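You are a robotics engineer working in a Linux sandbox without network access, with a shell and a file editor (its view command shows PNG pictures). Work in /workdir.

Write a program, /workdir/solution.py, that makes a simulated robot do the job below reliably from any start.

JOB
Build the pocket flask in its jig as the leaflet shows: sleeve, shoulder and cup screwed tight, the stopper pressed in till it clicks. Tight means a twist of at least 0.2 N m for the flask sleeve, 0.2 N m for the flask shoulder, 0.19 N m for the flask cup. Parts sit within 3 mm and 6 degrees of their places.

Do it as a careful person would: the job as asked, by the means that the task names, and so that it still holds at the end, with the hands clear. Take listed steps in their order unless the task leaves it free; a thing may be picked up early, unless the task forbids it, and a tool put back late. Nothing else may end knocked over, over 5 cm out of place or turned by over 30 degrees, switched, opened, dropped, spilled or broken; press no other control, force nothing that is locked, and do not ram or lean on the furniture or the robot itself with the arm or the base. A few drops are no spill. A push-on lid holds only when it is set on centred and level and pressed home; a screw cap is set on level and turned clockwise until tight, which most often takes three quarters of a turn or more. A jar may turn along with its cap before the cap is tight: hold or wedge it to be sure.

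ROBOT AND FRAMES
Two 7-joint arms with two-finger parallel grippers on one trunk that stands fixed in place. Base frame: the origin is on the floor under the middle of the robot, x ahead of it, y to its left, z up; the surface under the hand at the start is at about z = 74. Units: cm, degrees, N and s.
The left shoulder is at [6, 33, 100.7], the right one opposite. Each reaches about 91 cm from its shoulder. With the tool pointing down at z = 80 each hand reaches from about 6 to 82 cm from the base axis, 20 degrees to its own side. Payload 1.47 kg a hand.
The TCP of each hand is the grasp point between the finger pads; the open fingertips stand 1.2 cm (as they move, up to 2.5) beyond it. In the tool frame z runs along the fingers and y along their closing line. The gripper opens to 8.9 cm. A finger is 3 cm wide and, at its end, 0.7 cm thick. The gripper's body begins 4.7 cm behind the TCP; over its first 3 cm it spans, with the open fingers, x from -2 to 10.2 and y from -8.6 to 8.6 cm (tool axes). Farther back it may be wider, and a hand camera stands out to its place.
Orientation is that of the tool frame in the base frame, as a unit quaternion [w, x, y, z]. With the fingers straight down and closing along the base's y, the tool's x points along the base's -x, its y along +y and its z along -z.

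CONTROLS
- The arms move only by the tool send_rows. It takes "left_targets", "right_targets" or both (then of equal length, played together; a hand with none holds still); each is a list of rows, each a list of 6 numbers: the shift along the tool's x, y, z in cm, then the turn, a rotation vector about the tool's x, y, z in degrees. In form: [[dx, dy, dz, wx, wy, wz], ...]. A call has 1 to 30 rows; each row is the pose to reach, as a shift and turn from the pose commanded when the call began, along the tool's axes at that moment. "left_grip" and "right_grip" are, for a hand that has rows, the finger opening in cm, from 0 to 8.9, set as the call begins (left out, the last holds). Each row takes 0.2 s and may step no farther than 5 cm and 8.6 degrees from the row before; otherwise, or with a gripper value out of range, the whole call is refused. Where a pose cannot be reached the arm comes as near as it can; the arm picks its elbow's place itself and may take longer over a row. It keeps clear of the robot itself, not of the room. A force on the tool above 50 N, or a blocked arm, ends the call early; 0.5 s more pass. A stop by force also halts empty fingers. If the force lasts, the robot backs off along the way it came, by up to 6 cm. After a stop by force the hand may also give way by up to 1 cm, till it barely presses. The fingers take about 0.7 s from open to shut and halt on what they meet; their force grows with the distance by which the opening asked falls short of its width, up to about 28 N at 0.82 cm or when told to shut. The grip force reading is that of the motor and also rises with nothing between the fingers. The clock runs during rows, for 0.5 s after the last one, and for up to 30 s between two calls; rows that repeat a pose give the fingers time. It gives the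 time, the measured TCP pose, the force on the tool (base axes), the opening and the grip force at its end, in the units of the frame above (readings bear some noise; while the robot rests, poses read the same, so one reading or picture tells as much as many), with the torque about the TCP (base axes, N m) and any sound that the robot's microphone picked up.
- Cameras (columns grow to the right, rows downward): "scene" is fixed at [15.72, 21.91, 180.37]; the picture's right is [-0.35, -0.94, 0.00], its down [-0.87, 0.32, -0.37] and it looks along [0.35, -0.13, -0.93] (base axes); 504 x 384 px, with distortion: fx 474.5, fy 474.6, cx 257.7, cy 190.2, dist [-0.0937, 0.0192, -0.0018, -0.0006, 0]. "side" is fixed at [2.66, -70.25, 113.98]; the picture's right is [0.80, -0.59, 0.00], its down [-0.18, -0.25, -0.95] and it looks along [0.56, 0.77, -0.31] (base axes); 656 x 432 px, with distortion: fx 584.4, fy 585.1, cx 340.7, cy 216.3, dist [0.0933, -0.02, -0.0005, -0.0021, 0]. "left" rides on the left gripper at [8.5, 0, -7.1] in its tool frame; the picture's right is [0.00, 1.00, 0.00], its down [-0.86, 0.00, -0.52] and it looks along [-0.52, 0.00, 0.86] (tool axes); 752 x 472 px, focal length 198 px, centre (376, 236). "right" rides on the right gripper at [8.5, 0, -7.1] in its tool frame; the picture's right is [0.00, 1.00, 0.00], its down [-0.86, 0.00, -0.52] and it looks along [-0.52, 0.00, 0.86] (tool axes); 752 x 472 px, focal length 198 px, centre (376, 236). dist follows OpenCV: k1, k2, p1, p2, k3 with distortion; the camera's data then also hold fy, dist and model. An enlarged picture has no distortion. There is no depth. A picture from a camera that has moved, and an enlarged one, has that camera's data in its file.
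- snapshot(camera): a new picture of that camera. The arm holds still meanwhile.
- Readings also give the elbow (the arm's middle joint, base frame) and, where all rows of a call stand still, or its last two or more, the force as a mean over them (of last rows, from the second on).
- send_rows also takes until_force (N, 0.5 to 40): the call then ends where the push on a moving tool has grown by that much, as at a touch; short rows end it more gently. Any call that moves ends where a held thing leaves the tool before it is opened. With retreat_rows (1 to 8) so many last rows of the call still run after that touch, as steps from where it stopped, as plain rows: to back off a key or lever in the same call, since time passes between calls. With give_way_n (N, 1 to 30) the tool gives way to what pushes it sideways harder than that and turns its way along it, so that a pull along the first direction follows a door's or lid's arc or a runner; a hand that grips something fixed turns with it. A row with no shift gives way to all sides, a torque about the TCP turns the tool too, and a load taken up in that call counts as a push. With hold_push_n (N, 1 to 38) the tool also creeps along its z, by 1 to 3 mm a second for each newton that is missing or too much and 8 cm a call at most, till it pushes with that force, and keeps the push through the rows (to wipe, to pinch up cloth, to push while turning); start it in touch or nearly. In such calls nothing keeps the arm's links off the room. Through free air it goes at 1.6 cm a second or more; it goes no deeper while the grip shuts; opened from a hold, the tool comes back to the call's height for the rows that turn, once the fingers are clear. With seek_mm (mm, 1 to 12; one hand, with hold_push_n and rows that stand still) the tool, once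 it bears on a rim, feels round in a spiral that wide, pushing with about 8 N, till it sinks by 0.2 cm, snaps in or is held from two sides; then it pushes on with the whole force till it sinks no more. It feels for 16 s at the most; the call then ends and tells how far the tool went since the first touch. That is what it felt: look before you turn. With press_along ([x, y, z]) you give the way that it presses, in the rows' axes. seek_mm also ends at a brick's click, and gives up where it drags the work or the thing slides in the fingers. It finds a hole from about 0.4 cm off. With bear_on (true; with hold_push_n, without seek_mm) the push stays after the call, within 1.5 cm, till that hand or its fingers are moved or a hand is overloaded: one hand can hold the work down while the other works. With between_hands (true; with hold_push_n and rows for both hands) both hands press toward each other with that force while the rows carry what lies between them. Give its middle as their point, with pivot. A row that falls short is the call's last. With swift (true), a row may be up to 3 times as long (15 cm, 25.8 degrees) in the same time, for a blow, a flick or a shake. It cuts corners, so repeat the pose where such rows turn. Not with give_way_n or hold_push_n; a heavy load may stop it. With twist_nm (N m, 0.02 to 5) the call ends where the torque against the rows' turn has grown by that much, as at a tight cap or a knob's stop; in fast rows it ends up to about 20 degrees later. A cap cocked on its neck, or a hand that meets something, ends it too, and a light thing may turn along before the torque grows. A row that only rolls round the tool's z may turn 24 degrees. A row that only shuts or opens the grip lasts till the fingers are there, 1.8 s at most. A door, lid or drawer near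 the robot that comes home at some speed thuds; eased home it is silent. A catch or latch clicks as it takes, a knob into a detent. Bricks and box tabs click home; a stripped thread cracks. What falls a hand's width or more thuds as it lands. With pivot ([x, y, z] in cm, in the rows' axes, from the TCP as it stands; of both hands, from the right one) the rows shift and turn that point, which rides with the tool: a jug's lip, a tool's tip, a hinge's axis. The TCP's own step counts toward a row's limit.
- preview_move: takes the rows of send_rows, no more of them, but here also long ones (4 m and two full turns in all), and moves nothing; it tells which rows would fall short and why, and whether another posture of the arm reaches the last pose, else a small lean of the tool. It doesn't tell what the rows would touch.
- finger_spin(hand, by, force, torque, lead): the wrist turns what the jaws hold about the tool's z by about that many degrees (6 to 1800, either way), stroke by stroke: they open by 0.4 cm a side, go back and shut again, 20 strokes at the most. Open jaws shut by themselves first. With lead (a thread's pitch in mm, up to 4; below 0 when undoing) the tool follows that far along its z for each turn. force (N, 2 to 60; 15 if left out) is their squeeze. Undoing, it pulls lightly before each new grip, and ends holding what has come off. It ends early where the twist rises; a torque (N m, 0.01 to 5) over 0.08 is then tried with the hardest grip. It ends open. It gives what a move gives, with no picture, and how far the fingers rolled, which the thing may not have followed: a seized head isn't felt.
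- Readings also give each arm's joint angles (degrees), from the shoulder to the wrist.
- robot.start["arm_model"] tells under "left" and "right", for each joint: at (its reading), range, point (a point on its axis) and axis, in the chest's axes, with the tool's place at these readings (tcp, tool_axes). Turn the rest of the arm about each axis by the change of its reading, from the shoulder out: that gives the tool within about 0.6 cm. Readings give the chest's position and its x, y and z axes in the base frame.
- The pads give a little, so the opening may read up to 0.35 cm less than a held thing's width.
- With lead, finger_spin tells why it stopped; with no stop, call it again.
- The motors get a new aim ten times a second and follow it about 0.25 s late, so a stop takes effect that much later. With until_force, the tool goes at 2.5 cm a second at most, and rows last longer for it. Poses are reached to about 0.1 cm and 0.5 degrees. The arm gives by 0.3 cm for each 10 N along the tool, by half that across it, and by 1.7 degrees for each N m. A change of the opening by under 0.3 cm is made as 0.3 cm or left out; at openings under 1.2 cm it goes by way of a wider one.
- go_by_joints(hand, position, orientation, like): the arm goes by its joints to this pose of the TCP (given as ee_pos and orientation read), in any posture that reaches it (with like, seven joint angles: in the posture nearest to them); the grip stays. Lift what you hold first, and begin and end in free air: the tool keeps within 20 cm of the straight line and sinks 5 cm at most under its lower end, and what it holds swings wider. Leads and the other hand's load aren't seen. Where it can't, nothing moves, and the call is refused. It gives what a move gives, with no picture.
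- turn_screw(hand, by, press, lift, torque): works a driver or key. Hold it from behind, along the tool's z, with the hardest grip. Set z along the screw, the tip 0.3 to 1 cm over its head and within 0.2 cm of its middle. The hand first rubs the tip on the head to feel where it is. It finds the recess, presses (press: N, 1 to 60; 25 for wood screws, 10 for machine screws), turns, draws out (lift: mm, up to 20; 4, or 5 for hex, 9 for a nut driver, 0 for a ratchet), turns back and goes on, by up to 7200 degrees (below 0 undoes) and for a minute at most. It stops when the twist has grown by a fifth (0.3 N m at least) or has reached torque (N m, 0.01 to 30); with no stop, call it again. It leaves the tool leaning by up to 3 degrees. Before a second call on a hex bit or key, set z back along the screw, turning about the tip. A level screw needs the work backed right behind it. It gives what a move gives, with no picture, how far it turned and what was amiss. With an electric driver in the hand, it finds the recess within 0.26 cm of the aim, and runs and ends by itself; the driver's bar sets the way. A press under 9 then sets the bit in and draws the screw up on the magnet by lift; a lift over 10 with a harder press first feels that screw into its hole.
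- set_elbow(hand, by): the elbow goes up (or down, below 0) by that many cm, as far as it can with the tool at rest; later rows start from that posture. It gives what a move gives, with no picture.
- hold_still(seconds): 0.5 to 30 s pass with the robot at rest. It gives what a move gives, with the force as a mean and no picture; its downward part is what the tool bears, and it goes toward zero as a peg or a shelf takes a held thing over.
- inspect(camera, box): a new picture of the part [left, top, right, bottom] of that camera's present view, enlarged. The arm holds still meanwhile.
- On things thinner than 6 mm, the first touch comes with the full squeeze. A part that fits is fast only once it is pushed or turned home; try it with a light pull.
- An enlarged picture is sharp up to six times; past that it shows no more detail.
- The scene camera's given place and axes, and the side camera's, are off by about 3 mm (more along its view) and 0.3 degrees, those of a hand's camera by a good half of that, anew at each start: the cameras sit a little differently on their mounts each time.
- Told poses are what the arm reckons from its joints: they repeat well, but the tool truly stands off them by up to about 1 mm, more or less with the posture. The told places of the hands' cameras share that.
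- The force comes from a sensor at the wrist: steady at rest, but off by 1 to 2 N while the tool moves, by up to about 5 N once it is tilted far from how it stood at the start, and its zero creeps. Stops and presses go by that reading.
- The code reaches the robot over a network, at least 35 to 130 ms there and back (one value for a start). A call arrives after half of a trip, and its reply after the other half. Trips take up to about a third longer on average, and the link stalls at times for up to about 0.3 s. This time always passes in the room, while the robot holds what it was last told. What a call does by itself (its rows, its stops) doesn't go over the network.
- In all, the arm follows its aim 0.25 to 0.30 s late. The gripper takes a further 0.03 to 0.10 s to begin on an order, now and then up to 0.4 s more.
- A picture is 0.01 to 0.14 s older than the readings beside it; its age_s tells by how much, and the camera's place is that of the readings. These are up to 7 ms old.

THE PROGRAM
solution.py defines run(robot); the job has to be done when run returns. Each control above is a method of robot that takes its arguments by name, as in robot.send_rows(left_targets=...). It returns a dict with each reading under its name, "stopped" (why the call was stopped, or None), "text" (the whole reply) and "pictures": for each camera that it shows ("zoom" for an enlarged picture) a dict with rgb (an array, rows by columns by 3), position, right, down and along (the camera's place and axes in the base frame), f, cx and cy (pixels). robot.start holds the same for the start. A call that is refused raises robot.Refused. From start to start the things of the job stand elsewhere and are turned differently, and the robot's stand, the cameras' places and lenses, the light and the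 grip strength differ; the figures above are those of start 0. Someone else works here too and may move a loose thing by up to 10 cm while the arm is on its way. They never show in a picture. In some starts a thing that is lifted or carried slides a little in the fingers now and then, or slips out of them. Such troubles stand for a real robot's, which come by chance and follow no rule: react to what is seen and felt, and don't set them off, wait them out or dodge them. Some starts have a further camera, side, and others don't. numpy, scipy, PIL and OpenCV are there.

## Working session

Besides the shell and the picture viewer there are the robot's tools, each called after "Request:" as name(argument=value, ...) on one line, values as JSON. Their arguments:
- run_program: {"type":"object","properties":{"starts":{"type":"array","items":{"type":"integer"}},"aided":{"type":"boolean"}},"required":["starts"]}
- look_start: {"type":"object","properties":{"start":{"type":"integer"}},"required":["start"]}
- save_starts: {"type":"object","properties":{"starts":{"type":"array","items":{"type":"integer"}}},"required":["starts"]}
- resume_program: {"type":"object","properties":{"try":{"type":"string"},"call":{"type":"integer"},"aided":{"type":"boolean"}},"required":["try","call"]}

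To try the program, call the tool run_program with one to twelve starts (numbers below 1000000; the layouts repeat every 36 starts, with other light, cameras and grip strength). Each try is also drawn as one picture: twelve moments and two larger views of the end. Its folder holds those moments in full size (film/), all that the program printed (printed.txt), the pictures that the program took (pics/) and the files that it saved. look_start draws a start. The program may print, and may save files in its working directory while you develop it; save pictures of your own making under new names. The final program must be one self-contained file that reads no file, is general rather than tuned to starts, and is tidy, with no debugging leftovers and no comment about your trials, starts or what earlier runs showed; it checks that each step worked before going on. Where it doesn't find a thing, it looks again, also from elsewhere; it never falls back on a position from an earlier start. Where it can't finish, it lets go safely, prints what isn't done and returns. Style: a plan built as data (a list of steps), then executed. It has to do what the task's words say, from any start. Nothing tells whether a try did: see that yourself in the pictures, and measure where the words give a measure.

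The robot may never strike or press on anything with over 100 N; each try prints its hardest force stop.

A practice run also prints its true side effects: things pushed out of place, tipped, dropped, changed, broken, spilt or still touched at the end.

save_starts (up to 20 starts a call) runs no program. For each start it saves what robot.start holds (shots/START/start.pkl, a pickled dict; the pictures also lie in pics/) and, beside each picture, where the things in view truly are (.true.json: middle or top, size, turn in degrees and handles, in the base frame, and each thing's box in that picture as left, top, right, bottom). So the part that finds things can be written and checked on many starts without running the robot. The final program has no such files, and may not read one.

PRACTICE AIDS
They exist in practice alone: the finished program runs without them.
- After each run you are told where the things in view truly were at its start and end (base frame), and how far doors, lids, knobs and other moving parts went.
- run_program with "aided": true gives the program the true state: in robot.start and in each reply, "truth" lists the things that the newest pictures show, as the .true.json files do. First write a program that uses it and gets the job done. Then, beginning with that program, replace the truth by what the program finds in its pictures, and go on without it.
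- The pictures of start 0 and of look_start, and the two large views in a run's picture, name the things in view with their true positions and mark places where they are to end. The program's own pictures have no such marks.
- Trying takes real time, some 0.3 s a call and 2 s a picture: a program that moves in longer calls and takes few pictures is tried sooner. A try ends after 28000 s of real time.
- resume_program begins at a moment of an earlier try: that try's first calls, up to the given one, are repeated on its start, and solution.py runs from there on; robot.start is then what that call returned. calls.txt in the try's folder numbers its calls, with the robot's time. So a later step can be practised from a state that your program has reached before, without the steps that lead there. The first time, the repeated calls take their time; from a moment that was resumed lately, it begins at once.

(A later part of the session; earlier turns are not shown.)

Request:
run_program(starts=[255,257,259,261,263,265,269,273,276,278,282,283], aided=true)

```text
start 255: the program ran to its end; ended at 1019 s after 403 calls; force stops 0; side effects: none; picture: runs/032_start255/film.png
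truly, at the start (base frame, cm): flask foot middle [40.0, 16.2, 75.6], turned 71.0 degrees; foot spring middle [45.6, -36.6, 74.8], turned 47.0 degrees; liner cushion middle [38.1, 37.3, 75.1], turned 91.0 degrees; slim glass liner middle [59.2, 26.4, 80.2], turned -76.0 degrees; spacer ring middle [64.3, 9.0, 74.6], turned -17.0 degrees; neck seal middle [36.8, -18.3, 74.4], turned -48.0 degrees; carrying ring middle [57.5, -25.6, 76.3], turned -90.0 degrees; inner beaker middle [39.4, -10.4, 75.3], turned 53.0 degrees; flask sleeve middle [44.1, 28.5, 76.9], turned -7.0 degrees; flask shoulder middle [34.7, -27.7, 76.0], turned -88.0 degrees; flask stopper middle [46.5, -25.5, 75.3], turned -134.0 degrees; flask cup middle [48.8, -14.8, 76.0], turned 105.0 degrees; temperature probe middle [40.7, -51.4, 74.7], turned 0.0 degrees; leaflet middle [82.1, 8.3, 87.3], turned -92.0 degrees; test flask middle [59.5, -55.0, 83.9], turned -90.0 degrees; temperature probe middle [32.7, -51.4, 74.7], turned 0.0 degrees
truly, at the end (base frame, cm): flask foot middle [51.5, -1.0, 76.8], turned 89.0 degrees; foot spring middle [51.6, -1.0, 77.6], turned 55.0 degrees; liner cushion middle [51.5, -1.0, 79.1], turned 91.0 degrees; slim glass liner middle [51.5, -1.0, 85.1], turned -71.0 degrees; spacer ring middle [51.5, -1.0, 89.3], turned -3.0 degrees; neck seal middle [51.5, -1.0, 91.2], turned 159.0 degrees; carrying ring middle [51.5, -2.0, 92.1], turned -88.0 degrees; inner beaker middle [51.5, -1.0, 94.7], turned 51.0 degrees; flask sleeve middle [51.5, -1.0, 84.1], turned 70.0 degrees; flask shoulder middle [51.5, -1.0, 92.0], turned 91.0 degrees; flask stopper middle [51.5, -1.0, 94.1], turned -134.0 degrees; flask cup middle [51.5, -1.0, 94.5], turned -75.0 degrees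; test flask middle [59.5, -55.0, 83.9], turned -90.0 degrees; temperature probe middle [48.7, -51.4, 74.7], turned 0.0 degrees; temperature probe middle [40.7, -51.4, 74.7], turned 0.0 degrees; temperature probe middle [44.7, -52.6, 74.7], turned 0.0 degrees
flask foot: done
foot spring: done
liner cushion: done
glass liner: done
spacer ring: done
flask sleeve: done
neck seal: it sits askew
neck seal: stopped in row 3 (left hand): the held thing left the tool; the commanded pose is now the measured one
neck seal: it sits askew
neck seal: it sits askew
neck seal: stopped in row 3 (left hand): the held thing left the tool; the commanded pose is now the measured one
neck seal: done
flask shoulder: done
carrying ring: done
flask stopper: done
inner beaker: done
flask cup: done
The flask is built.

start 257: the program ran to its end; ended at 1437 s after 560 calls; force stops 0; side effects: none; picture: runs/032_start257/film.png
truly, at the start (base frame, cm): flask foot middle [54.0, -9.8, 75.6], turned -118.0 degrees; foot spring middle [43.2, 0.8, 74.8], turned -127.0 degrees; liner cushion middle [68.8, 9.2, 75.1], turned -134.0 degrees; slim glass liner middle [66.0, -3.0, 80.2], turned 99.0 degrees; spacer ring middle [43.6, 25.5, 74.6], turned 97.0 degrees; neck seal middle [69.9, -18.4, 74.4], turned 30.0 degrees; carrying ring middle [62.5, -20.6, 76.3], turned -90.0 degrees; inner beaker middle [44.7, -30.6, 75.3], turned 13.0 degrees; flask sleeve middle [42.8, 13.5, 76.9], turned -46.0 degrees; flask shoulder middle [41.2, -11.4, 76.0], turned -97.0 degrees; flask stopper middle [55.6, 17.2, 75.3], turned 172.0 degrees; flask cup middle [65.1, -32.4, 76.0], turned -132.0 degrees; temperature probe middle [37.7, -46.4, 74.7], turned 0.0 degrees; temperature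 probe middle [45.7, -46.4, 74.7], turned 0.0 degrees; temperature probe middle [41.7, -47.6, 74.7], turned 0.0 degrees; temperature probe middle [49.7, -47.6, 74.7], turned 0.0 degrees
truly, at the end (base frame, cm): flask foot middle [56.5, 4.0, 76.8], turned -90.0 degrees; foot spring middle [56.5, 3.9, 77.6], turned -124.0 degrees; liner cushion middle [56.5, 3.9, 79.1], turned -135.0 degrees; slim glass liner middle [56.4, 3.9, 85.1], turned 100.0 degrees; spacer ring middle [56.4, 4.0, 89.3], turned 100.0 degrees; neck seal middle [56.4, 4.6, 91.4], turned 27.0 degrees; carrying ring middle [62.5, -20.6, 76.3], turned -90.0 degrees; inner beaker middle [44.7, -30.6, 75.3], turned 13.0 degrees; flask sleeve middle [56.5, 4.0, 84.1], turned 99.0 degrees; flask shoulder middle [41.2, -11.4, 76.0], turned -97.0 degrees; flask stopper middle [55.6, 17.2, 75.3], turned 172.0 degrees; flask cup middle [65.1, -32.4, 76.0], turned -132.0 degrees; temperature probe middle [45.7, -46.4, 74.7], turned 0.0 degrees; test flask middle [64.5, -50.0, 83.9], turned -90.0 degrees; temperature probe middle [53.7, -46.4, 74.7], turned 0.0 degrees; temperature probe middle [49.7, -47.6, 74.7], turned 0.0 degrees
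flask foot: done
foot spring: done
liner cushion: done
glass liner: done
spacer ring: done
flask sleeve: done
neck seal: it does not show on the jig
neck seal: it lies otherwise than it seemed to
neck seal: the neck seal does not show where it was looked for
neck seal: it cannot be stood up
neck seal: it cannot be stood up
neck seal: it cannot be stood up
neck seal: it cannot be stood up
neck seal: the neck seal does not show where it was looked for
neck seal: the neck seal does not show where it was looked for
neck seal: it cannot be stood up
Not done: neck seal, flask shoulder, carrying ring, flask stopper, inner beaker, flask cup

start 259: the program ran to its end; ended at 1035 s after 409 calls; force stops 0; side effects: none; picture: runs/032_start259/film.png
truly, at the start (base frame, cm): flask foot middle [68.0, 24.0, 75.6], turned -84.0 degrees; foot spring middle [42.2, -6.8, 74.8], turned -61.0 degrees; liner cushion middle [45.5, 20.4, 75.1], turned 13.0 degrees; slim glass liner middle [53.0, -5.0, 80.2], turned 84.0 degrees; spacer ring middle [42.3, 35.1, 74.6], turned 137.0 degrees; neck seal middle [51.9, -15.5, 74.4], turned -79.0 degrees; carrying ring middle [62.5, -10.6, 76.3], turned -90.0 degrees; inner beaker middle [39.2, -15.7, 75.3], turned 127.0 degrees; flask sleeve middle [59.9, 45.9, 76.9], turned 95.0 degrees; flask shoulder middle [66.7, 14.5, 76.0], turned 78.0 degrees; flask stopper middle [75.0, -11.2, 75.3], turned -92.0 degrees; flask cup middle [50.2, -24.6, 76.0], turned 169.0 degrees; temperature probe middle [45.7, -36.4, 74.7], turned 0.0 degrees; temperature probe middle [37.7, -36.4, 74.7], turned 0.0 degrees; temperature probe middle [41.7, -37.6, 74.7], turned 0.0 degrees; temperature probe middle [53.7, -36.4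, 74.7], turned 0.0 degrees
truly, at the end (base frame, cm): flask foot middle [56.5, 14.0, 76.8], turned -89.0 degrees; foot spring middle [56.6, 14.0, 77.6], turned -67.0 degrees; liner cushion middle [56.6, 14.0, 79.1], turned 8.0 degrees; slim glass liner middle [56.6, 14.0, 85.1], turned 86.0 degrees; spacer ring middle [56.6, 14.0, 89.3], turned 137.0 degrees; neck seal middle [56.6, 14.0, 91.2], turned -89.0 degrees; carrying ring middle [56.5, 13.0, 92.1], turned -86.0 degrees; inner beaker middle [56.5, 14.1, 94.7], turned 40.0 degrees; flask sleeve middle [56.5, 14.0, 84.1], turned 100.0 degrees; flask shoulder middle [56.5, 14.0, 92.0], turned -101.0 degrees; flask stopper middle [56.5, 14.0, 94.1], turned -84.0 degrees; flask cup middle [56.5, 14.0, 94.5], turned 121.0 degrees; test flask middle [64.5, -40.0, 83.9], turned -90.0 degrees; temperature probe middle [45.7, -36.4, 74.7], turned 0.0 degrees; temperature probe middle [49.7, -37.6, 74.7], turned 0.0 degrees; temperature probe middle [41.7, -37.6, 74.7], turned 0.0 degrees
flask foot: done
foot spring: done
liner cushion: done
glass liner: done
spacer ring: done
flask sleeve: done
neck seal: it sits askew
neck seal: it sits askew
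neck seal: done
flask shoulder: done
carrying ring: done
flask stopper: stopped in row 11 (right hand): the held thing left the tool; the commanded pose is now the measured one
flask stopper: done
inner beaker: done
flask cup: done
The flask is built.

start 261: the program ran to its end; ended at 618 s after 248 calls; force stops 0; side effects: flask seal is still touched; picture: runs/032_start261/film.png
truly, at the start (base frame, cm): flask foot middle [50.1, 14.9, 75.6], turned 10.0 degrees; foot spring middle [38.2, -3.2, 74.8], turned 94.0 degrees; liner cushion middle [72.6, 9.0, 75.1], turned -88.0 degrees; slim glass liner middle [54.6, 29.3, 80.2], turned 107.0 degrees; spacer ring middle [58.3, 40.3, 74.6], turned 16.0 degrees; neck seal middle [43.8, -1.0, 74.4], turned -179.0 degrees; carrying ring middle [62.5, -20.6, 76.3], turned -90.0 degrees; inner beaker middle [52.6, -7.7, 75.3], turned -97.0 degrees; flask sleeve middle [42.7, 31.2, 76.9], turned 88.0 degrees; flask shoulder middle [64.3, -4.1, 76.0], turned 73.0 degrees; flask stopper middle [45.1, -12.2, 75.3], turned -94.0 degrees; flask cup middle [39.5, 9.4, 76.0], turned 125.0 degrees
truly, at the end (base frame, cm): flask foot middle [56.5, 4.0, 76.8], turned 29.0 degrees; foot spring middle [56.5, 4.0, 77.6], turned 100.0 degrees; liner cushion middle [56.5, 4.0, 79.1], turned -92.0 degrees; slim glass liner middle [56.5, 4.0, 85.1], turned 106.0 degrees; spacer ring middle [56.5, 4.0, 89.3], turned 16.0 degrees; neck seal middle [46.0, 36.9, 100.6], turned 117.0 degrees; carrying ring middle [62.5, -20.6, 76.3], turned -90.0 degrees; inner beaker middle [52.6, -7.7, 75.3], turned -97.0 degrees; flask sleeve middle [56.5, 4.0, 84.1], turned 87.0 degrees; flask shoulder middle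 [64.3, -4.1, 76.0], turned 73.0 degrees; flask stopper middle [45.1, -12.2, 75.3], turned -94.0 degrees; flask cup middle [39.5, 9.4, 76.0], turned 125.0 degrees; temperature probe middle [45.7, -46.4, 74.7], turned 0.0 degrees; test flask middle [64.5, -50.0, 83.9], turned -90.0 degrees; temperature probe middle [53.7, -46.4, 74.7], turned 0.0 degrees; temperature probe middle [49.7, -47.6, 74.7], turned 0.0 degrees
flask foot: done
foot spring: done
liner cushion: done
glass liner: done
spacer ring: done
flask sleeve: done
neck seal: it sits askew
neck seal: stopped in row 3 (left hand): the held thing left the tool; the commanded pose is now the measured one
neck seal: stopped in row 3 (left hand): the held thing left the tool; the commanded pose is now the measured one
neck seal: stopped in row 3 (left hand): the held thing left the tool; the commanded pose is now the measured one
neck seal: stopped in row 3 (left hand): the held thing left the tool; the commanded pose is now the measured one
neck seal: stopped in row 3 (left hand): the held thing left the tool; the commanded pose is now the measured one
neck seal: stopped in row 3 (left hand): the held thing left the tool; the commanded pose is now the measured one
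neck seal: stopped in row 3 (left hand): the held thing left the tool; the commanded pose is now the measured one
neck seal: stopped in row 3 (left hand): the held thing left the tool; the commanded pose is now the measured one
neck seal: stopped in row 3 (left hand): the held thing left the tool; the commanded pose is now the measured one
Not done: neck seal, flask shoulder, carrying ring, flask stopper, inner beaker, flask cup

start 263: the program ran to its end; ended at 895 s after 325 calls; force stops 0; side effects: none; picture: runs/032_start263/film.png
truly, at the start (base frame, cm): flask foot middle [52.4, -4.6, 75.6], turned -175.0 degrees; foot spring middle [65.5, 7.6, 74.8], turned -127.0 degrees; liner cushion middle [41.0, 23.2, 75.1], turned 21.0 degrees; slim glass liner middle [64.5, -10.5, 80.2], turned -30.0 degrees; spacer ring middle [39.8, 5.2, 74.6], turned -85.0 degrees; neck seal middle [33.8, 15.2, 74.4], turned 128.0 degrees; carrying ring middle [57.5, -20.6, 76.3], turned -90.0 degrees; inner beaker middle [31.3, -17.7, 75.3], turned 36.0 degrees; flask sleeve middle [46.9, 34.5, 76.9], turned -36.0 degrees; flask shoulder middle [38.8, -9.0, 76.0], turned -80.0 degrees; flask stopper middle [58.6, -27.9, 75.3], turned -83.0 degrees; flask cup middle [40.7, -22.8, 76.0], turned 160.0 degrees; leaflet middle [79.6, 8.9, 87.3], turned -89.0 degrees; temperature probe middle [40.7, -46.4, 74.7], turned 0.0 degrees; temperature probe middle [32.7, -46.4, 74.7], turned 0.0 degrees; test flask middle [59.5, -50.0, 83.9], turned -90.0 degrees
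truly, at the end (base frame, cm): flask foot middle [51.5, 4.0, 76.8], turned -149.0 degrees; foot spring middle [51.5, 4.1, 77.6], turned -123.0 degrees; liner cushion middle [51.4, 4.1, 79.1], turned 23.0 degrees; slim glass liner middle [51.5, 4.0, 85.1], turned -29.0 degrees; spacer ring middle [51.5, 4.0, 89.3], turned -84.0 degrees; neck seal middle [51.4, 4.0, 91.2], turned 126.0 degrees; carrying ring middle [51.5, 3.0, 92.1], turned -86.0 degrees; inner beaker middle [51.5, 4.0, 94.7], turned 36.0 degrees; flask sleeve middle [51.5, 4.0, 84.1], turned 91.0 degrees; flask shoulder middle [51.5, 4.0, 92.0], turned 102.0 degrees; flask stopper middle [51.5, 4.0, 94.1], turned -83.0 degrees; flask cup middle [51.5, 4.0, 94.5], turned -20.0 degrees; test flask middle [59.5, -50.0, 83.9], turned -90.0 degrees; temperature probe middle [48.7, -46.4, 74.7], turned 0.0 degrees; temperature probe middle [40.7, -46.4, 74.7], turned 0.0 degrees; temperature probe middle [44.7, -47.6, 74.7], turned 0.0 degrees
flask foot: done
foot spring: done
liner cushion: done
glass liner: done
spacer ring: done
flask sleeve: done
neck seal: it sits askew
neck seal: done
flask shoulder: done
carrying ring: done
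flask stopper: done
inner beaker: done
flask cup: done
The flask is built.

start 265: the program ran to its end; ended at 1232 s after 474 calls; force stops 0; side effects: none; picture: runs/032_start265/film.png
truly, at the start (base frame, cm): flask foot middle [34.5, 23.9, 75.6], turned 100.0 degrees; foot spring middle [47.5, -18.7, 74.8], turned 83.0 degrees; liner cushion middle [59.6, 13.2, 75.1], turned 78.0 degrees; slim glass liner middle [64.8, -7.4, 80.2], turned -37.0 degrees; spacer ring middle [36.7, 13.5, 74.6], turned 67.0 degrees; neck seal middle [33.9, -11.9, 74.4], turned -166.0 degrees; carrying ring middle [57.5, -20.6, 76.3], turned -90.0 degrees; inner beaker middle [41.8, -32.8, 75.3], turned -107.0 degrees; flask sleeve middle [50.7, 30.4, 76.9], turned 19.0 degrees; flask shoulder middle [51.4, -5.9, 76.0], turned -54.0 degrees; flask stopper middle [41.3, -6.8, 75.3], turned 94.0 degrees; flask cup middle [64.2, 2.3, 76.0], turned 134.0 degrees; temperature probe middle [40.7, -46.4, 74.7], turned 0.0 degrees; test flask middle [59.5, -50.0, 83.9], turned -90.0 degrees; temperature probe middle [48.7, -46.4, 74.7], turned 0.0 degrees; temperature probe middle [44.7, -47.6, 74.7], turned 0.0 degrees
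truly, at the end (base frame, cm): flask foot middle [51.5, 4.0, 76.8], turned 90.0 degrees; foot spring middle [51.6, 4.0, 77.6], turned 75.0 degrees; liner cushion middle [51.6, 4.0, 79.1], turned 73.0 degrees; slim glass liner middle [51.6, 4.0, 85.1], turned -37.0 degrees; spacer ring middle [51.6, 4.0, 89.3], turned 75.0 degrees; neck seal middle [51.6, 4.0, 91.2], turned -146.0 degrees; carrying ring middle [51.6, 3.0, 92.1], turned -89.0 degrees; inner beaker middle [51.5, 4.1, 94.7], turned -105.0 degrees; flask sleeve middle [51.5, 4.0, 84.1], turned 76.0 degrees; flask shoulder middle [51.5, 4.0, 92.0], turned 127.0 degrees; flask stopper middle [51.5, 4.0, 94.1], turned 96.0 degrees; flask cup middle [51.5, 4.0, 94.5], turned -45.0 degrees; test flask middle [59.5, -50.0, 83.9], turned -90.0 degrees; temperature probe middle [48.7, -46.4, 74.7], turned 0.0 degrees; temperature probe middle [40.7, -46.4, 74.7], turned 0.0 degrees; temperature probe middle [44.7, -47.6, 74.7], turned 0.0 degrees
flask foot: done
foot spring: done
liner cushion: done
glass liner: done
spacer ring: done
flask sleeve: done
neck seal: it sits askew
neck seal: stopped in row 3 (left hand): the held thing left the tool; the commanded pose is now the measured one
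neck seal: stopped in row 3 (left hand): the held thing left the tool; the commanded pose is now the measured one
neck seal: stopped in row 3 (left hand): the held thing left the tool; the commanded pose is now the measured one
neck seal: stopped in row 3 (left hand): the held thing left the tool; the commanded pose is now the measured one
neck seal: stopped in row 3 (left hand): the held thing left the tool; the commanded pose is now the measured one
neck seal: stopped in row 3 (left hand): the held thing left the tool; the commanded pose is now the measured one
neck seal: stopped in row 3 (left hand): the held thing left the tool; the commanded pose is now the measured one
neck seal: the neck seal does not show where it was looked for
neck seal: done
flask shoulder: done
carrying ring: done
flask stopper: done
inner beaker: done
flask cup: done
The flask is built.

start 269: the program ran to its end; ended at 607 s after 246 calls; force stops 0; side effects: none; picture: runs/032_start269/film.png
truly, at the start (base frame, cm): flask foot middle [49.6, -14.3, 75.6], turned 80.0 degrees; foot spring middle [58.6, -43.0, 74.8], turned -60.0 degrees; liner cushion middle [71.3, 17.5, 75.1], turned 143.0 degrees; slim glass liner middle [52.1, 12.3, 80.2], turned -33.0 degrees; spacer ring middle [57.2, 34.2, 74.6], turned 2.0 degrees; neck seal middle [41.6, 8.7, 74.4], turned -158.0 degrees; carrying ring middle [62.4, -25.5, 76.3], turned -90.0 degrees; inner beaker middle [51.7, -25.3, 75.3], turned 76.0 degrees; flask sleeve middle [41.0, 24.3, 76.9], turned 58.0 degrees; flask shoulder middle [40.9, -7.5, 76.0], turned -104.0 degrees; flask stopper middle [70.8, 9.3, 75.3], turned 62.0 degrees; flask cup middle [43.2, -37.4, 76.0], turned -11.0 degrees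; temperature probe middle [37.7, -51.4, 74.7], turned 0.0 degrees; temperature probe middle [45.7, -51.4, 74.7], turned 0.0 degrees; temperature probe middle [41.7, -52.6, 74.7], turned 0.0 degrees
truly, at the end (base frame, cm): flask foot middle [56.5, -1.0, 76.8], turned 89.0 degrees; foot spring middle [56.5, -1.0, 77.6], turned -65.0 degrees; liner cushion middle [56.5, -1.0, 79.1], turned 142.0 degrees; slim glass liner middle [56.5, -1.0, 85.1], turned -33.0 degrees; spacer ring middle [56.5, -1.0, 89.3], turned 5.0 degrees; neck seal middle [55.8, -1.2, 91.3], turned -142.0 degrees; carrying ring middle [62.4, -25.5, 76.3], turned -90.0 degrees; inner beaker middle [51.7, -25.3, 75.3], turned 76.0 degrees; flask sleeve middle [56.5, -1.0, 84.1], turned 90.0 degrees; flask shoulder middle [40.9, -7.5, 76.0], turned -104.0 degrees; flask stopper middle [70.8, 9.3, 75.3], turned 62.0 degrees; flask cup middle [43.2, -37.4, 76.0], turned -11.0 degrees; temperature probe middle [45.7, -51.4, 74.7], turned 0.0 degrees; test flask middle [64.5, -55.0, 83.9], turned -90.0 degrees; temperature probe middle [53.7, -51.4, 74.7], turned 0.0 degrees; temperature probe middle [49.7, -52.6, 74.7], turned 0.0 degrees
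flask foot: done
foot spring: done
liner cushion: done
glass liner: done
spacer ring: done
flask sleeve: done
neck seal: it sits askew
neck seal: stopped in row 3 (left hand): the held thing left the tool; the commanded pose is now the measured one
neck seal: stopped in row 3 (left hand): the held thing left the tool; the commanded pose is now the measured one
neck seal: stopped in row 3 (left hand): the held thing left the tool; the commanded pose is now the measured one
neck seal: stopped in row 3 (left hand): the held thing left the tool; the commanded pose is now the measured one
neck seal: stopped in row 3 (left hand): the held thing left the tool; the commanded pose is now the measured one
neck seal: stopped in row 3 (left hand): the held thing left the tool; the commanded pose is now the measured one
neck seal: stopped in row 3 (left hand): the held thing left the tool; the commanded pose is now the measured one
neck seal: stopped in row 3 (left hand): the held thing left the tool; the commanded pose is now the measured one
neck seal: stopped in row 3 (left hand): the held thing left the tool; the commanded pose is now the measured one
Not done: neck seal, flask shoulder, carrying ring, flask stopper, inner beaker, flask cup

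start 273: the program ran to its end; ended at 687 s after 272 calls; force stops 0; side effects: none; picture: runs/032_start273/film.png
truly, at the start (base frame, cm): flask foot middle [49.0, 14.0, 75.6], turned 109.0 degrees; foot spring middle [58.9, -10.2, 75.6], turned 60.0 degrees; liner cushion middle [39.0, 27.6, 75.1], turned 121.0 degrees; slim glass liner middle [69.4, 18.7, 80.2], turned 134.0 degrees; spacer ring middle [38.4, 11.1, 74.6], turned -27.0 degrees; neck seal middle [61.3, 12.2, 74.4], turned 58.0 degrees; carrying ring middle [62.5, -20.6, 76.3], turned -90.0 degrees; inner beaker middle [44.6, 3.3, 75.3], turned 101.0 degrees; flask sleeve middle [55.9, 26.7, 76.9], turned 35.0 degrees; flask shoulder middle [66.8, -32.7, 76.0], turned -92.0 degrees; flask stopper middle [70.0, -12.8, 75.3], turned 177.0 degrees; flask cup middle [48.9, -6.2, 76.0], turned -136.0 degrees; temperature probe middle [37.7, -46.4, 74.7], turned 0.0 degrees; temperature probe middle [45.7, -46.4, 74.7], turned 0.0 degrees; temperature probe middle [41.7, -47.6, 74.7], turned 0.0 degrees; temperature probe middle [49.7, -47.6, 74.7], turned 0.0 degrees
truly, at the end (base frame, cm): flask foot middle [56.5, 4.0, 76.8], turned 89.0 degrees; foot spring middle [56.5, 4.0, 77.6], turned 57.0 degrees; liner cushion middle [56.5, 4.0, 79.1], turned 121.0 degrees; slim glass liner middle [56.4, 4.0, 85.1], turned 131.0 degrees; spacer ring middle [56.4, 4.0, 89.3], turned -27.0 degrees; neck seal middle [55.8, 3.9, 91.3], turned 62.0 degrees; carrying ring middle [62.5, -20.6, 76.3], turned -90.0 degrees; inner beaker middle [44.6, 3.3, 75.3], turned 101.0 degrees; flask sleeve middle [56.5, 4.0, 84.1], turned 90.0 degrees; flask shoulder middle [66.8, -32.7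, 76.0], turned -92.0 degrees; flask stopper middle [70.0, -12.8, 75.3], turned 177.0 degrees; flask cup middle [48.9, -6.2, 76.0], turned -136.0 degrees; temperature probe middle [45.7, -46.4, 74.7], turned 0.0 degrees; test flask middle [64.5, -50.0, 83.9], turned -90.0 degrees; temperature probe middle [53.7, -46.4, 74.7], turned 0.0 degrees; temperature probe middle [49.7, -47.6, 74.7], turned 0.0 degrees
flask foot: done
foot spring: done
liner cushion: done
glass liner: done
spacer ring: done
flask sleeve: done
neck seal: it sits askew
neck seal: stopped in row 3 (left hand): the held thing left the tool; the commanded pose is now the measured one
neck seal: stopped in row 3 (left hand): the held thing left the tool; the commanded pose is now the measured one
neck seal: stopped in row 3 (left hand): the held thing left the tool; the commanded pose is now the measured one
neck seal: stopped in row 3 (left hand): the held thing left the tool; the commanded pose is now the measured one
neck seal: stopped in row 3 (left hand): the held thing left the tool; the commanded pose is now the measured one
neck seal: stopped in row 3 (left hand): the held thing left the tool; the commanded pose is now the measured one
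neck seal: stopped in row 3 (left hand): the held thing left the tool; the commanded pose is now the measured one
neck seal: stopped in row 3 (left hand): the held thing left the tool; the commanded pose is now the measured one
neck seal: stopped in row 3 (left hand): the held thing left the tool; the commanded pose is now the measured one
Not done: neck seal, flask shoulder, carrying ring, flask stopper, inner beaker, flask cup

start 276: the program ran to its end; ended at 1334 s after 506 calls; force stops 0; side effects: none; picture: runs/032_start276/film.png
truly, at the start (base frame, cm): flask foot middle [49.8, 32.0, 75.6], turned -49.0 degrees; foot spring middle [64.0, -34.9, 74.8], turned -99.0 degrees; liner cushion middle [47.0, 17.0, 75.1], turned -153.0 degrees; slim glass liner middle [55.9, 17.4, 80.2], turned -135.0 degrees; spacer ring middle [70.3, 2.6, 74.6], turned 97.0 degrees; neck seal middle [57.6, -2.3, 74.4], turned -59.0 degrees; carrying ring middle [72.5, -30.6, 76.3], turned -90.0 degrees; inner beaker middle [75.1, -15.4, 75.3], turned 9.0 degrees; flask sleeve middle [68.8, 29.3, 76.9], turned -119.0 degrees; flask shoulder middle [59.2, -18.4, 76.0], turned 67.0 degrees; flask stopper middle [75.1, -42.2, 75.3], turned 139.0 degrees; flask cup middle [57.0, -36.1, 76.0], turned 85.0 degrees
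truly, at the end (base frame, cm): flask foot middle [66.5, -6.0, 76.8], turned 89.0 degrees; foot spring middle [66.5, -6.0, 77.6], turned -106.0 degrees; liner cushion middle [66.5, -6.0, 79.1], turned -158.0 degrees; slim glass liner middle [66.6, -6.0, 85.1], turned -137.0 degrees; spacer ring middle [66.5, -6.0, 89.3], turned 111.0 degrees; neck seal middle [66.1, -5.6, 91.3], turned -52.0 degrees; carrying ring middle [72.5, -30.6, 76.3], turned -90.0 degrees; inner beaker middle [75.1, -15.4, 75.3], turned 9.0 degrees; flask sleeve middle [66.5, -6.0, 84.1], turned -101.0 degrees; flask shoulder middle [59.2, -18.4, 76.0], turned 67.0 degrees; flask stopper middle [75.1, -42.2, 75.3], turned 139.0 degrees; flask cup middle [57.0, -36.1, 76.0], turned 85.0 degrees; temperature probe middle [47.7, -56.4, 74.7], turned 0.0 degrees; temperature probe middle [51.7, -57.6, 74.7], turned 0.0 degrees; temperature probe middle [55.7, -56.4, 74.7], turned 0.0 degrees; temperature probe middle [59.7, -57.6, 74.7], turned 0.0 degrees
flask foot: done
foot spring: done
liner cushion: done
glass liner: done
spacer ring: done
flask sleeve: done
neck seal: it sits askew
neck seal: stopped in row 3 (right hand): the held thing left the tool; the commanded pose is now the measured one
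neck seal: stopped in row 3 (right hand): the held thing left the tool; the commanded pose is now the measured one
neck seal: stopped in row 2 (right hand): the held thing left the tool; the commanded pose is now the measured one
neck seal: it cannot be stood up
neck seal: it cannot be stood up
neck seal: it cannot be stood up
neck seal: it cannot be stood up
neck seal: it cannot be stood up
neck seal: it lies otherwise than it seemed to
Not done: neck seal, flask shoulder, carrying ring, flask stopper, inner beaker, flask cup

start 278: the program ran to its end; ended at 796 s after 312 calls; force stops 0; side effects: none; picture: runs/032_start278/film.png
truly, at the start (base frame, cm): flask foot middle [45.3, 19.8, 75.6], turned 108.0 degrees; foot spring middle [59.7, -13.3, 74.8], turned -89.0 degrees; liner cushion middle [70.9, 30.0, 75.1], turned 80.0 degrees; slim glass liner middle [60.0, 13.3, 80.2], turned 74.0 degrees; spacer ring middle [49.0, 39.4, 74.6], turned 100.0 degrees; neck seal middle [60.5, 20.4, 74.4], turned 95.0 degrees; carrying ring middle [67.5, -20.6, 76.3], turned -90.0 degrees; inner beaker middle [63.8, -29.1, 75.3], turned -176.0 degrees; flask sleeve middle [61.2, 35.8, 76.9], turned -123.0 degrees; flask shoulder middle [53.5, -27.7, 76.0], turned -13.0 degrees; flask stopper middle [59.6, -5.5, 75.3], turned -122.0 degrees; flask cup middle [46.0, -3.3, 76.0], turned -112.0 degrees; temperature probe middle [50.7, -46.4, 74.7], turned 0.0 degrees; temperature probe middle [42.7, -46.4, 74.7], turned 0.0 degrees; temperature probe middle [46.7, -47.6, 74.7], turned 0.0 degrees; temperature probe middle [54.7, -47.6, 74.7], turned 0.0 degrees
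truly, at the end (base frame, cm): flask foot middle [61.5, 4.0, 76.8], turned 89.0 degrees; foot spring middle [61.5, 4.0, 77.6], turned -94.0 degrees; liner cushion middle [61.5, 4.0, 79.1], turned 76.0 degrees; slim glass liner middle [61.4, 4.0, 85.1], turned 75.0 degrees; spacer ring middle [61.5, 4.0, 89.3], turned 98.0 degrees; neck seal middle [62.1, 3.8, 91.3], turned 105.0 degrees; carrying ring middle [67.5, -20.6, 76.3], turned -90.0 degrees; inner beaker middle [63.8, -29.1, 75.3], turned -176.0 degrees; flask sleeve middle [61.5, 4.0, 84.1], turned -121.0 degrees; flask shoulder middle [53.5, -27.7, 76.0], turned -13.0 degrees; flask stopper middle [59.6, -5.5, 75.3], turned -122.0 degrees; flask cup middle [46.0, -3.3, 76.0], turned -112.0 degrees; temperature probe middle [42.7, -46.4, 74.7], turned 0.0 degrees; temperature probe middle [50.7, -46.4, 74.7], turned 0.0 degrees; temperature probe middle [46.7, -47.6, 74.7], turned 0.0 degrees; temperature probe middle [54.7, -47.6, 74.7], turned 0.0 degrees
flask foot: done
foot spring: done
liner cushion: done
glass liner: done
spacer ring: done
flask sleeve: done
neck seal: the fingers met something beside it
neck seal: it sits askew
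neck seal: stopped in row 4 (left hand): the held thing left the tool; the commanded pose is now the measured one
neck seal: stopped in row 3 (left hand): the held thing left the tool; the commanded pose is now the measured one
neck seal: stopped in row 3 (left hand): the held thing left the tool; the commanded pose is now the measured one
neck seal: stopped in row 3 (left hand): the held thing left the tool; the commanded pose is now the measured one
neck seal: stopped in row 3 (left hand): the held thing left the tool; the commanded pose is now the measured one
neck seal: stopped in row 3 (left hand): the held thing left the tool; the commanded pose is now the measured one
neck seal: stopped in row 3 (left hand): the held thing left the tool; the commanded pose is now the measured one
neck seal: stopped in row 3 (left hand): the held thing left the tool; the commanded pose is now the measured one
Not done: neck seal, flask shoulder, carrying ring, flask stopper, inner beaker, flask cup

start 282: the program ran to its end; ended at 1404 s after 572 calls; force stops 0; side effects: none; picture: runs/032_start282/film.png
truly, at the start (base frame, cm): flask foot middle [50.4, 24.1, 75.6], turned -127.0 degrees; foot spring middle [41.2, 0.1, 74.8], turned 86.0 degrees; liner cushion middle [38.0, 40.7, 75.1], turned 87.0 degrees; slim glass liner middle [64.4, 4.3, 80.2], turned 32.0 degrees; spacer ring middle [64.4, 42.2, 74.6], turned -25.0 degrees; neck seal middle [45.3, 38.4, 74.4], turned -142.0 degrees; carrying ring middle [62.5, -10.6, 76.3], turned -90.0 degrees; inner beaker middle [44.7, 7.2, 75.3], turned 133.0 degrees; flask sleeve middle [54.1, 33.0, 76.9], turned -169.0 degrees; flask shoulder middle [53.8, 5.1, 76.0], turned 48.0 degrees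; flask stopper middle [68.4, 11.5, 75.3], turned -81.0 degrees; flask cup middle [46.8, -17.5, 76.0], turned 16.0 degrees; temperature probe middle [45.7, -36.4, 74.7], turned 0.0 degrees; test flask middle [64.5, -40.0, 83.9], turned -90.0 degrees; temperature probe middle [37.7, -36.4, 74.7], turned 0.0 degrees; temperature probe middle [41.7, -37.6, 74.7], turned 0.0 degrees
truly, at the end (base frame, cm): flask foot middle [56.5, 14.0, 76.8], turned -151.0 degrees; foot spring middle [56.5, 13.9, 77.6], turned 88.0 degrees; liner cushion middle [56.5, 13.9, 79.1], turned 85.0 degrees; slim glass liner middle [56.5, 13.9, 85.1], turned 32.0 degrees; spacer ring middle [56.5, 13.9, 89.3], turned -28.0 degrees; neck seal middle [57.0, 14.1, 91.4], turned -142.0 degrees; carrying ring middle [62.5, -10.6, 76.3], turned -90.0 degrees; inner beaker middle [44.7, 7.2, 75.3], turned 133.0 degrees; flask sleeve middle [56.5, 14.0, 84.1], turned 103.0 degrees; flask shoulder middle [62.5, 46.0, 76.0], turned 49.0 degrees; flask stopper middle [68.4, 11.5, 75.3], turned -81.0 degrees; flask cup middle [46.8, -17.5, 76.0], turned 16.0 degrees; test flask middle [64.5, -40.0, 83.9], turned -90.0 degrees; temperature probe middle [45.7, -36.4, 74.7], turned 0.0 degrees; temperature probe middle [49.7, -37.6, 74.7], turned 0.0 degrees; temperature probe middle [41.7, -37.6, 74.7], turned 0.0 degrees
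flask foot: done
foot spring: done
liner cushion: done
glass liner: done
spacer ring: done
flask sleeve: done
neck seal: it does not show on the jig
neck seal: it cannot be stood up
neck seal: it cannot be stood up
neck seal: it lies otherwise than it seemed to
neck seal: the fingers met something beside it
neck seal: it cannot be stood up
neck seal: it cannot be stood up
neck seal: it cannot be stood up
neck seal: it cannot be stood up
neck seal: it lies otherwise than it seemed to
Not done: neck seal, flask shoulder, carrying ring, flask stopper, inner beaker, flask cup

start 283: the program ran to its end; ended at 582 s after 175 calls; force stops 0; side effects: none; picture: runs/032_start283/film.png
truly, at the start (base frame, cm): flask foot middle [40.3, -5.7, 75.6], turned 178.0 degrees; foot spring middle [35.7, -22.7, 74.8], turned 47.0 degrees; liner cushion middle [69.6, -4.0, 75.1], turned -41.0 degrees; slim glass liner middle [63.7, 22.2, 80.2], turned 61.0 degrees; spacer ring middle [45.7, 26.9, 74.6], turned -61.0 degrees; neck seal middle [42.0, 1.9, 74.4], turned -179.0 degrees; carrying ring middle [62.5, -30.6, 76.3], turned -90.0 degrees; inner beaker middle [44.0, -16.2, 75.3], turned -19.0 degrees; flask sleeve middle [69.2, 10.0, 76.9], turned -75.0 degrees; flask shoulder middle [39.0, -30.4, 76.0], turned 157.0 degrees; flask stopper middle [57.0, -13.1, 75.3], turned 179.0 degrees; flask cup middle [52.1, -26.5, 76.0], turned 138.0 degrees; test flask middle [64.5, -60.0, 83.9], turned -90.0 degrees; temperature probe middle [53.7, -56.4, 74.7], turned 0.0 degrees; temperature probe middle [45.7, -56.4, 74.7], turned 0.0 degrees; temperature probe middle [49.7, -57.6, 74.7], turned 0.0 degrees
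truly, at the end (base frame, cm): flask foot middle [56.5, -6.0, 76.8], turned 150.0 degrees; foot spring middle [56.5, -6.0, 77.6], turned 53.0 degrees; liner cushion middle [69.6, -4.0, 75.1], turned -41.0 degrees; slim glass liner middle [63.7, 22.2, 80.2], turned 61.0 degrees; spacer ring middle [45.7, 26.9, 74.6], turned -61.0 degrees; neck seal middle [42.0, 1.9, 74.4], turned -179.0 degrees; carrying ring middle [62.5, -30.6, 76.3], turned -90.0 degrees; inner beaker middle [44.0, -16.2, 75.3], turned -19.0 degrees; flask sleeve middle [69.2, 10.0, 76.9], turned -75.0 degrees; flask shoulder middle [39.0, -30.4, 76.0], turned 157.0 degrees; flask stopper middle [57.0, -13.1, 75.3], turned 179.0 degrees; flask cup middle [52.1, -26.5, 76.0], turned 138.0 degrees; temperature probe middle [45.7, -56.4, 74.7], turned 0.0 degrees; test flask middle [64.5, -60.0, 83.9], turned -90.0 degrees; temperature probe middle [53.7, -56.4, 74.7], turned 0.0 degrees; temperature probe middle [49.7, -57.6, 74.7], turned 0.0 degrees
flask foot: done
foot spring: it sits askew
foot spring: the fingers do not hold it as meant
foot spring: the fingers met something beside it
foot spring: the fingers met something beside it
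foot spring: the fingers met something beside it
foot spring: the fingers met something beside it
foot spring: the fingers met something beside it
foot spring: the fingers met something beside it
foot spring: the fingers met something beside it
foot spring: the fingers met something beside it
Not done: foot spring, liner cushion, glass liner, spacer ring, flask sleeve, neck seal, flask shoulder, carrying ring, flask stopper, inner beaker, flask cup
```

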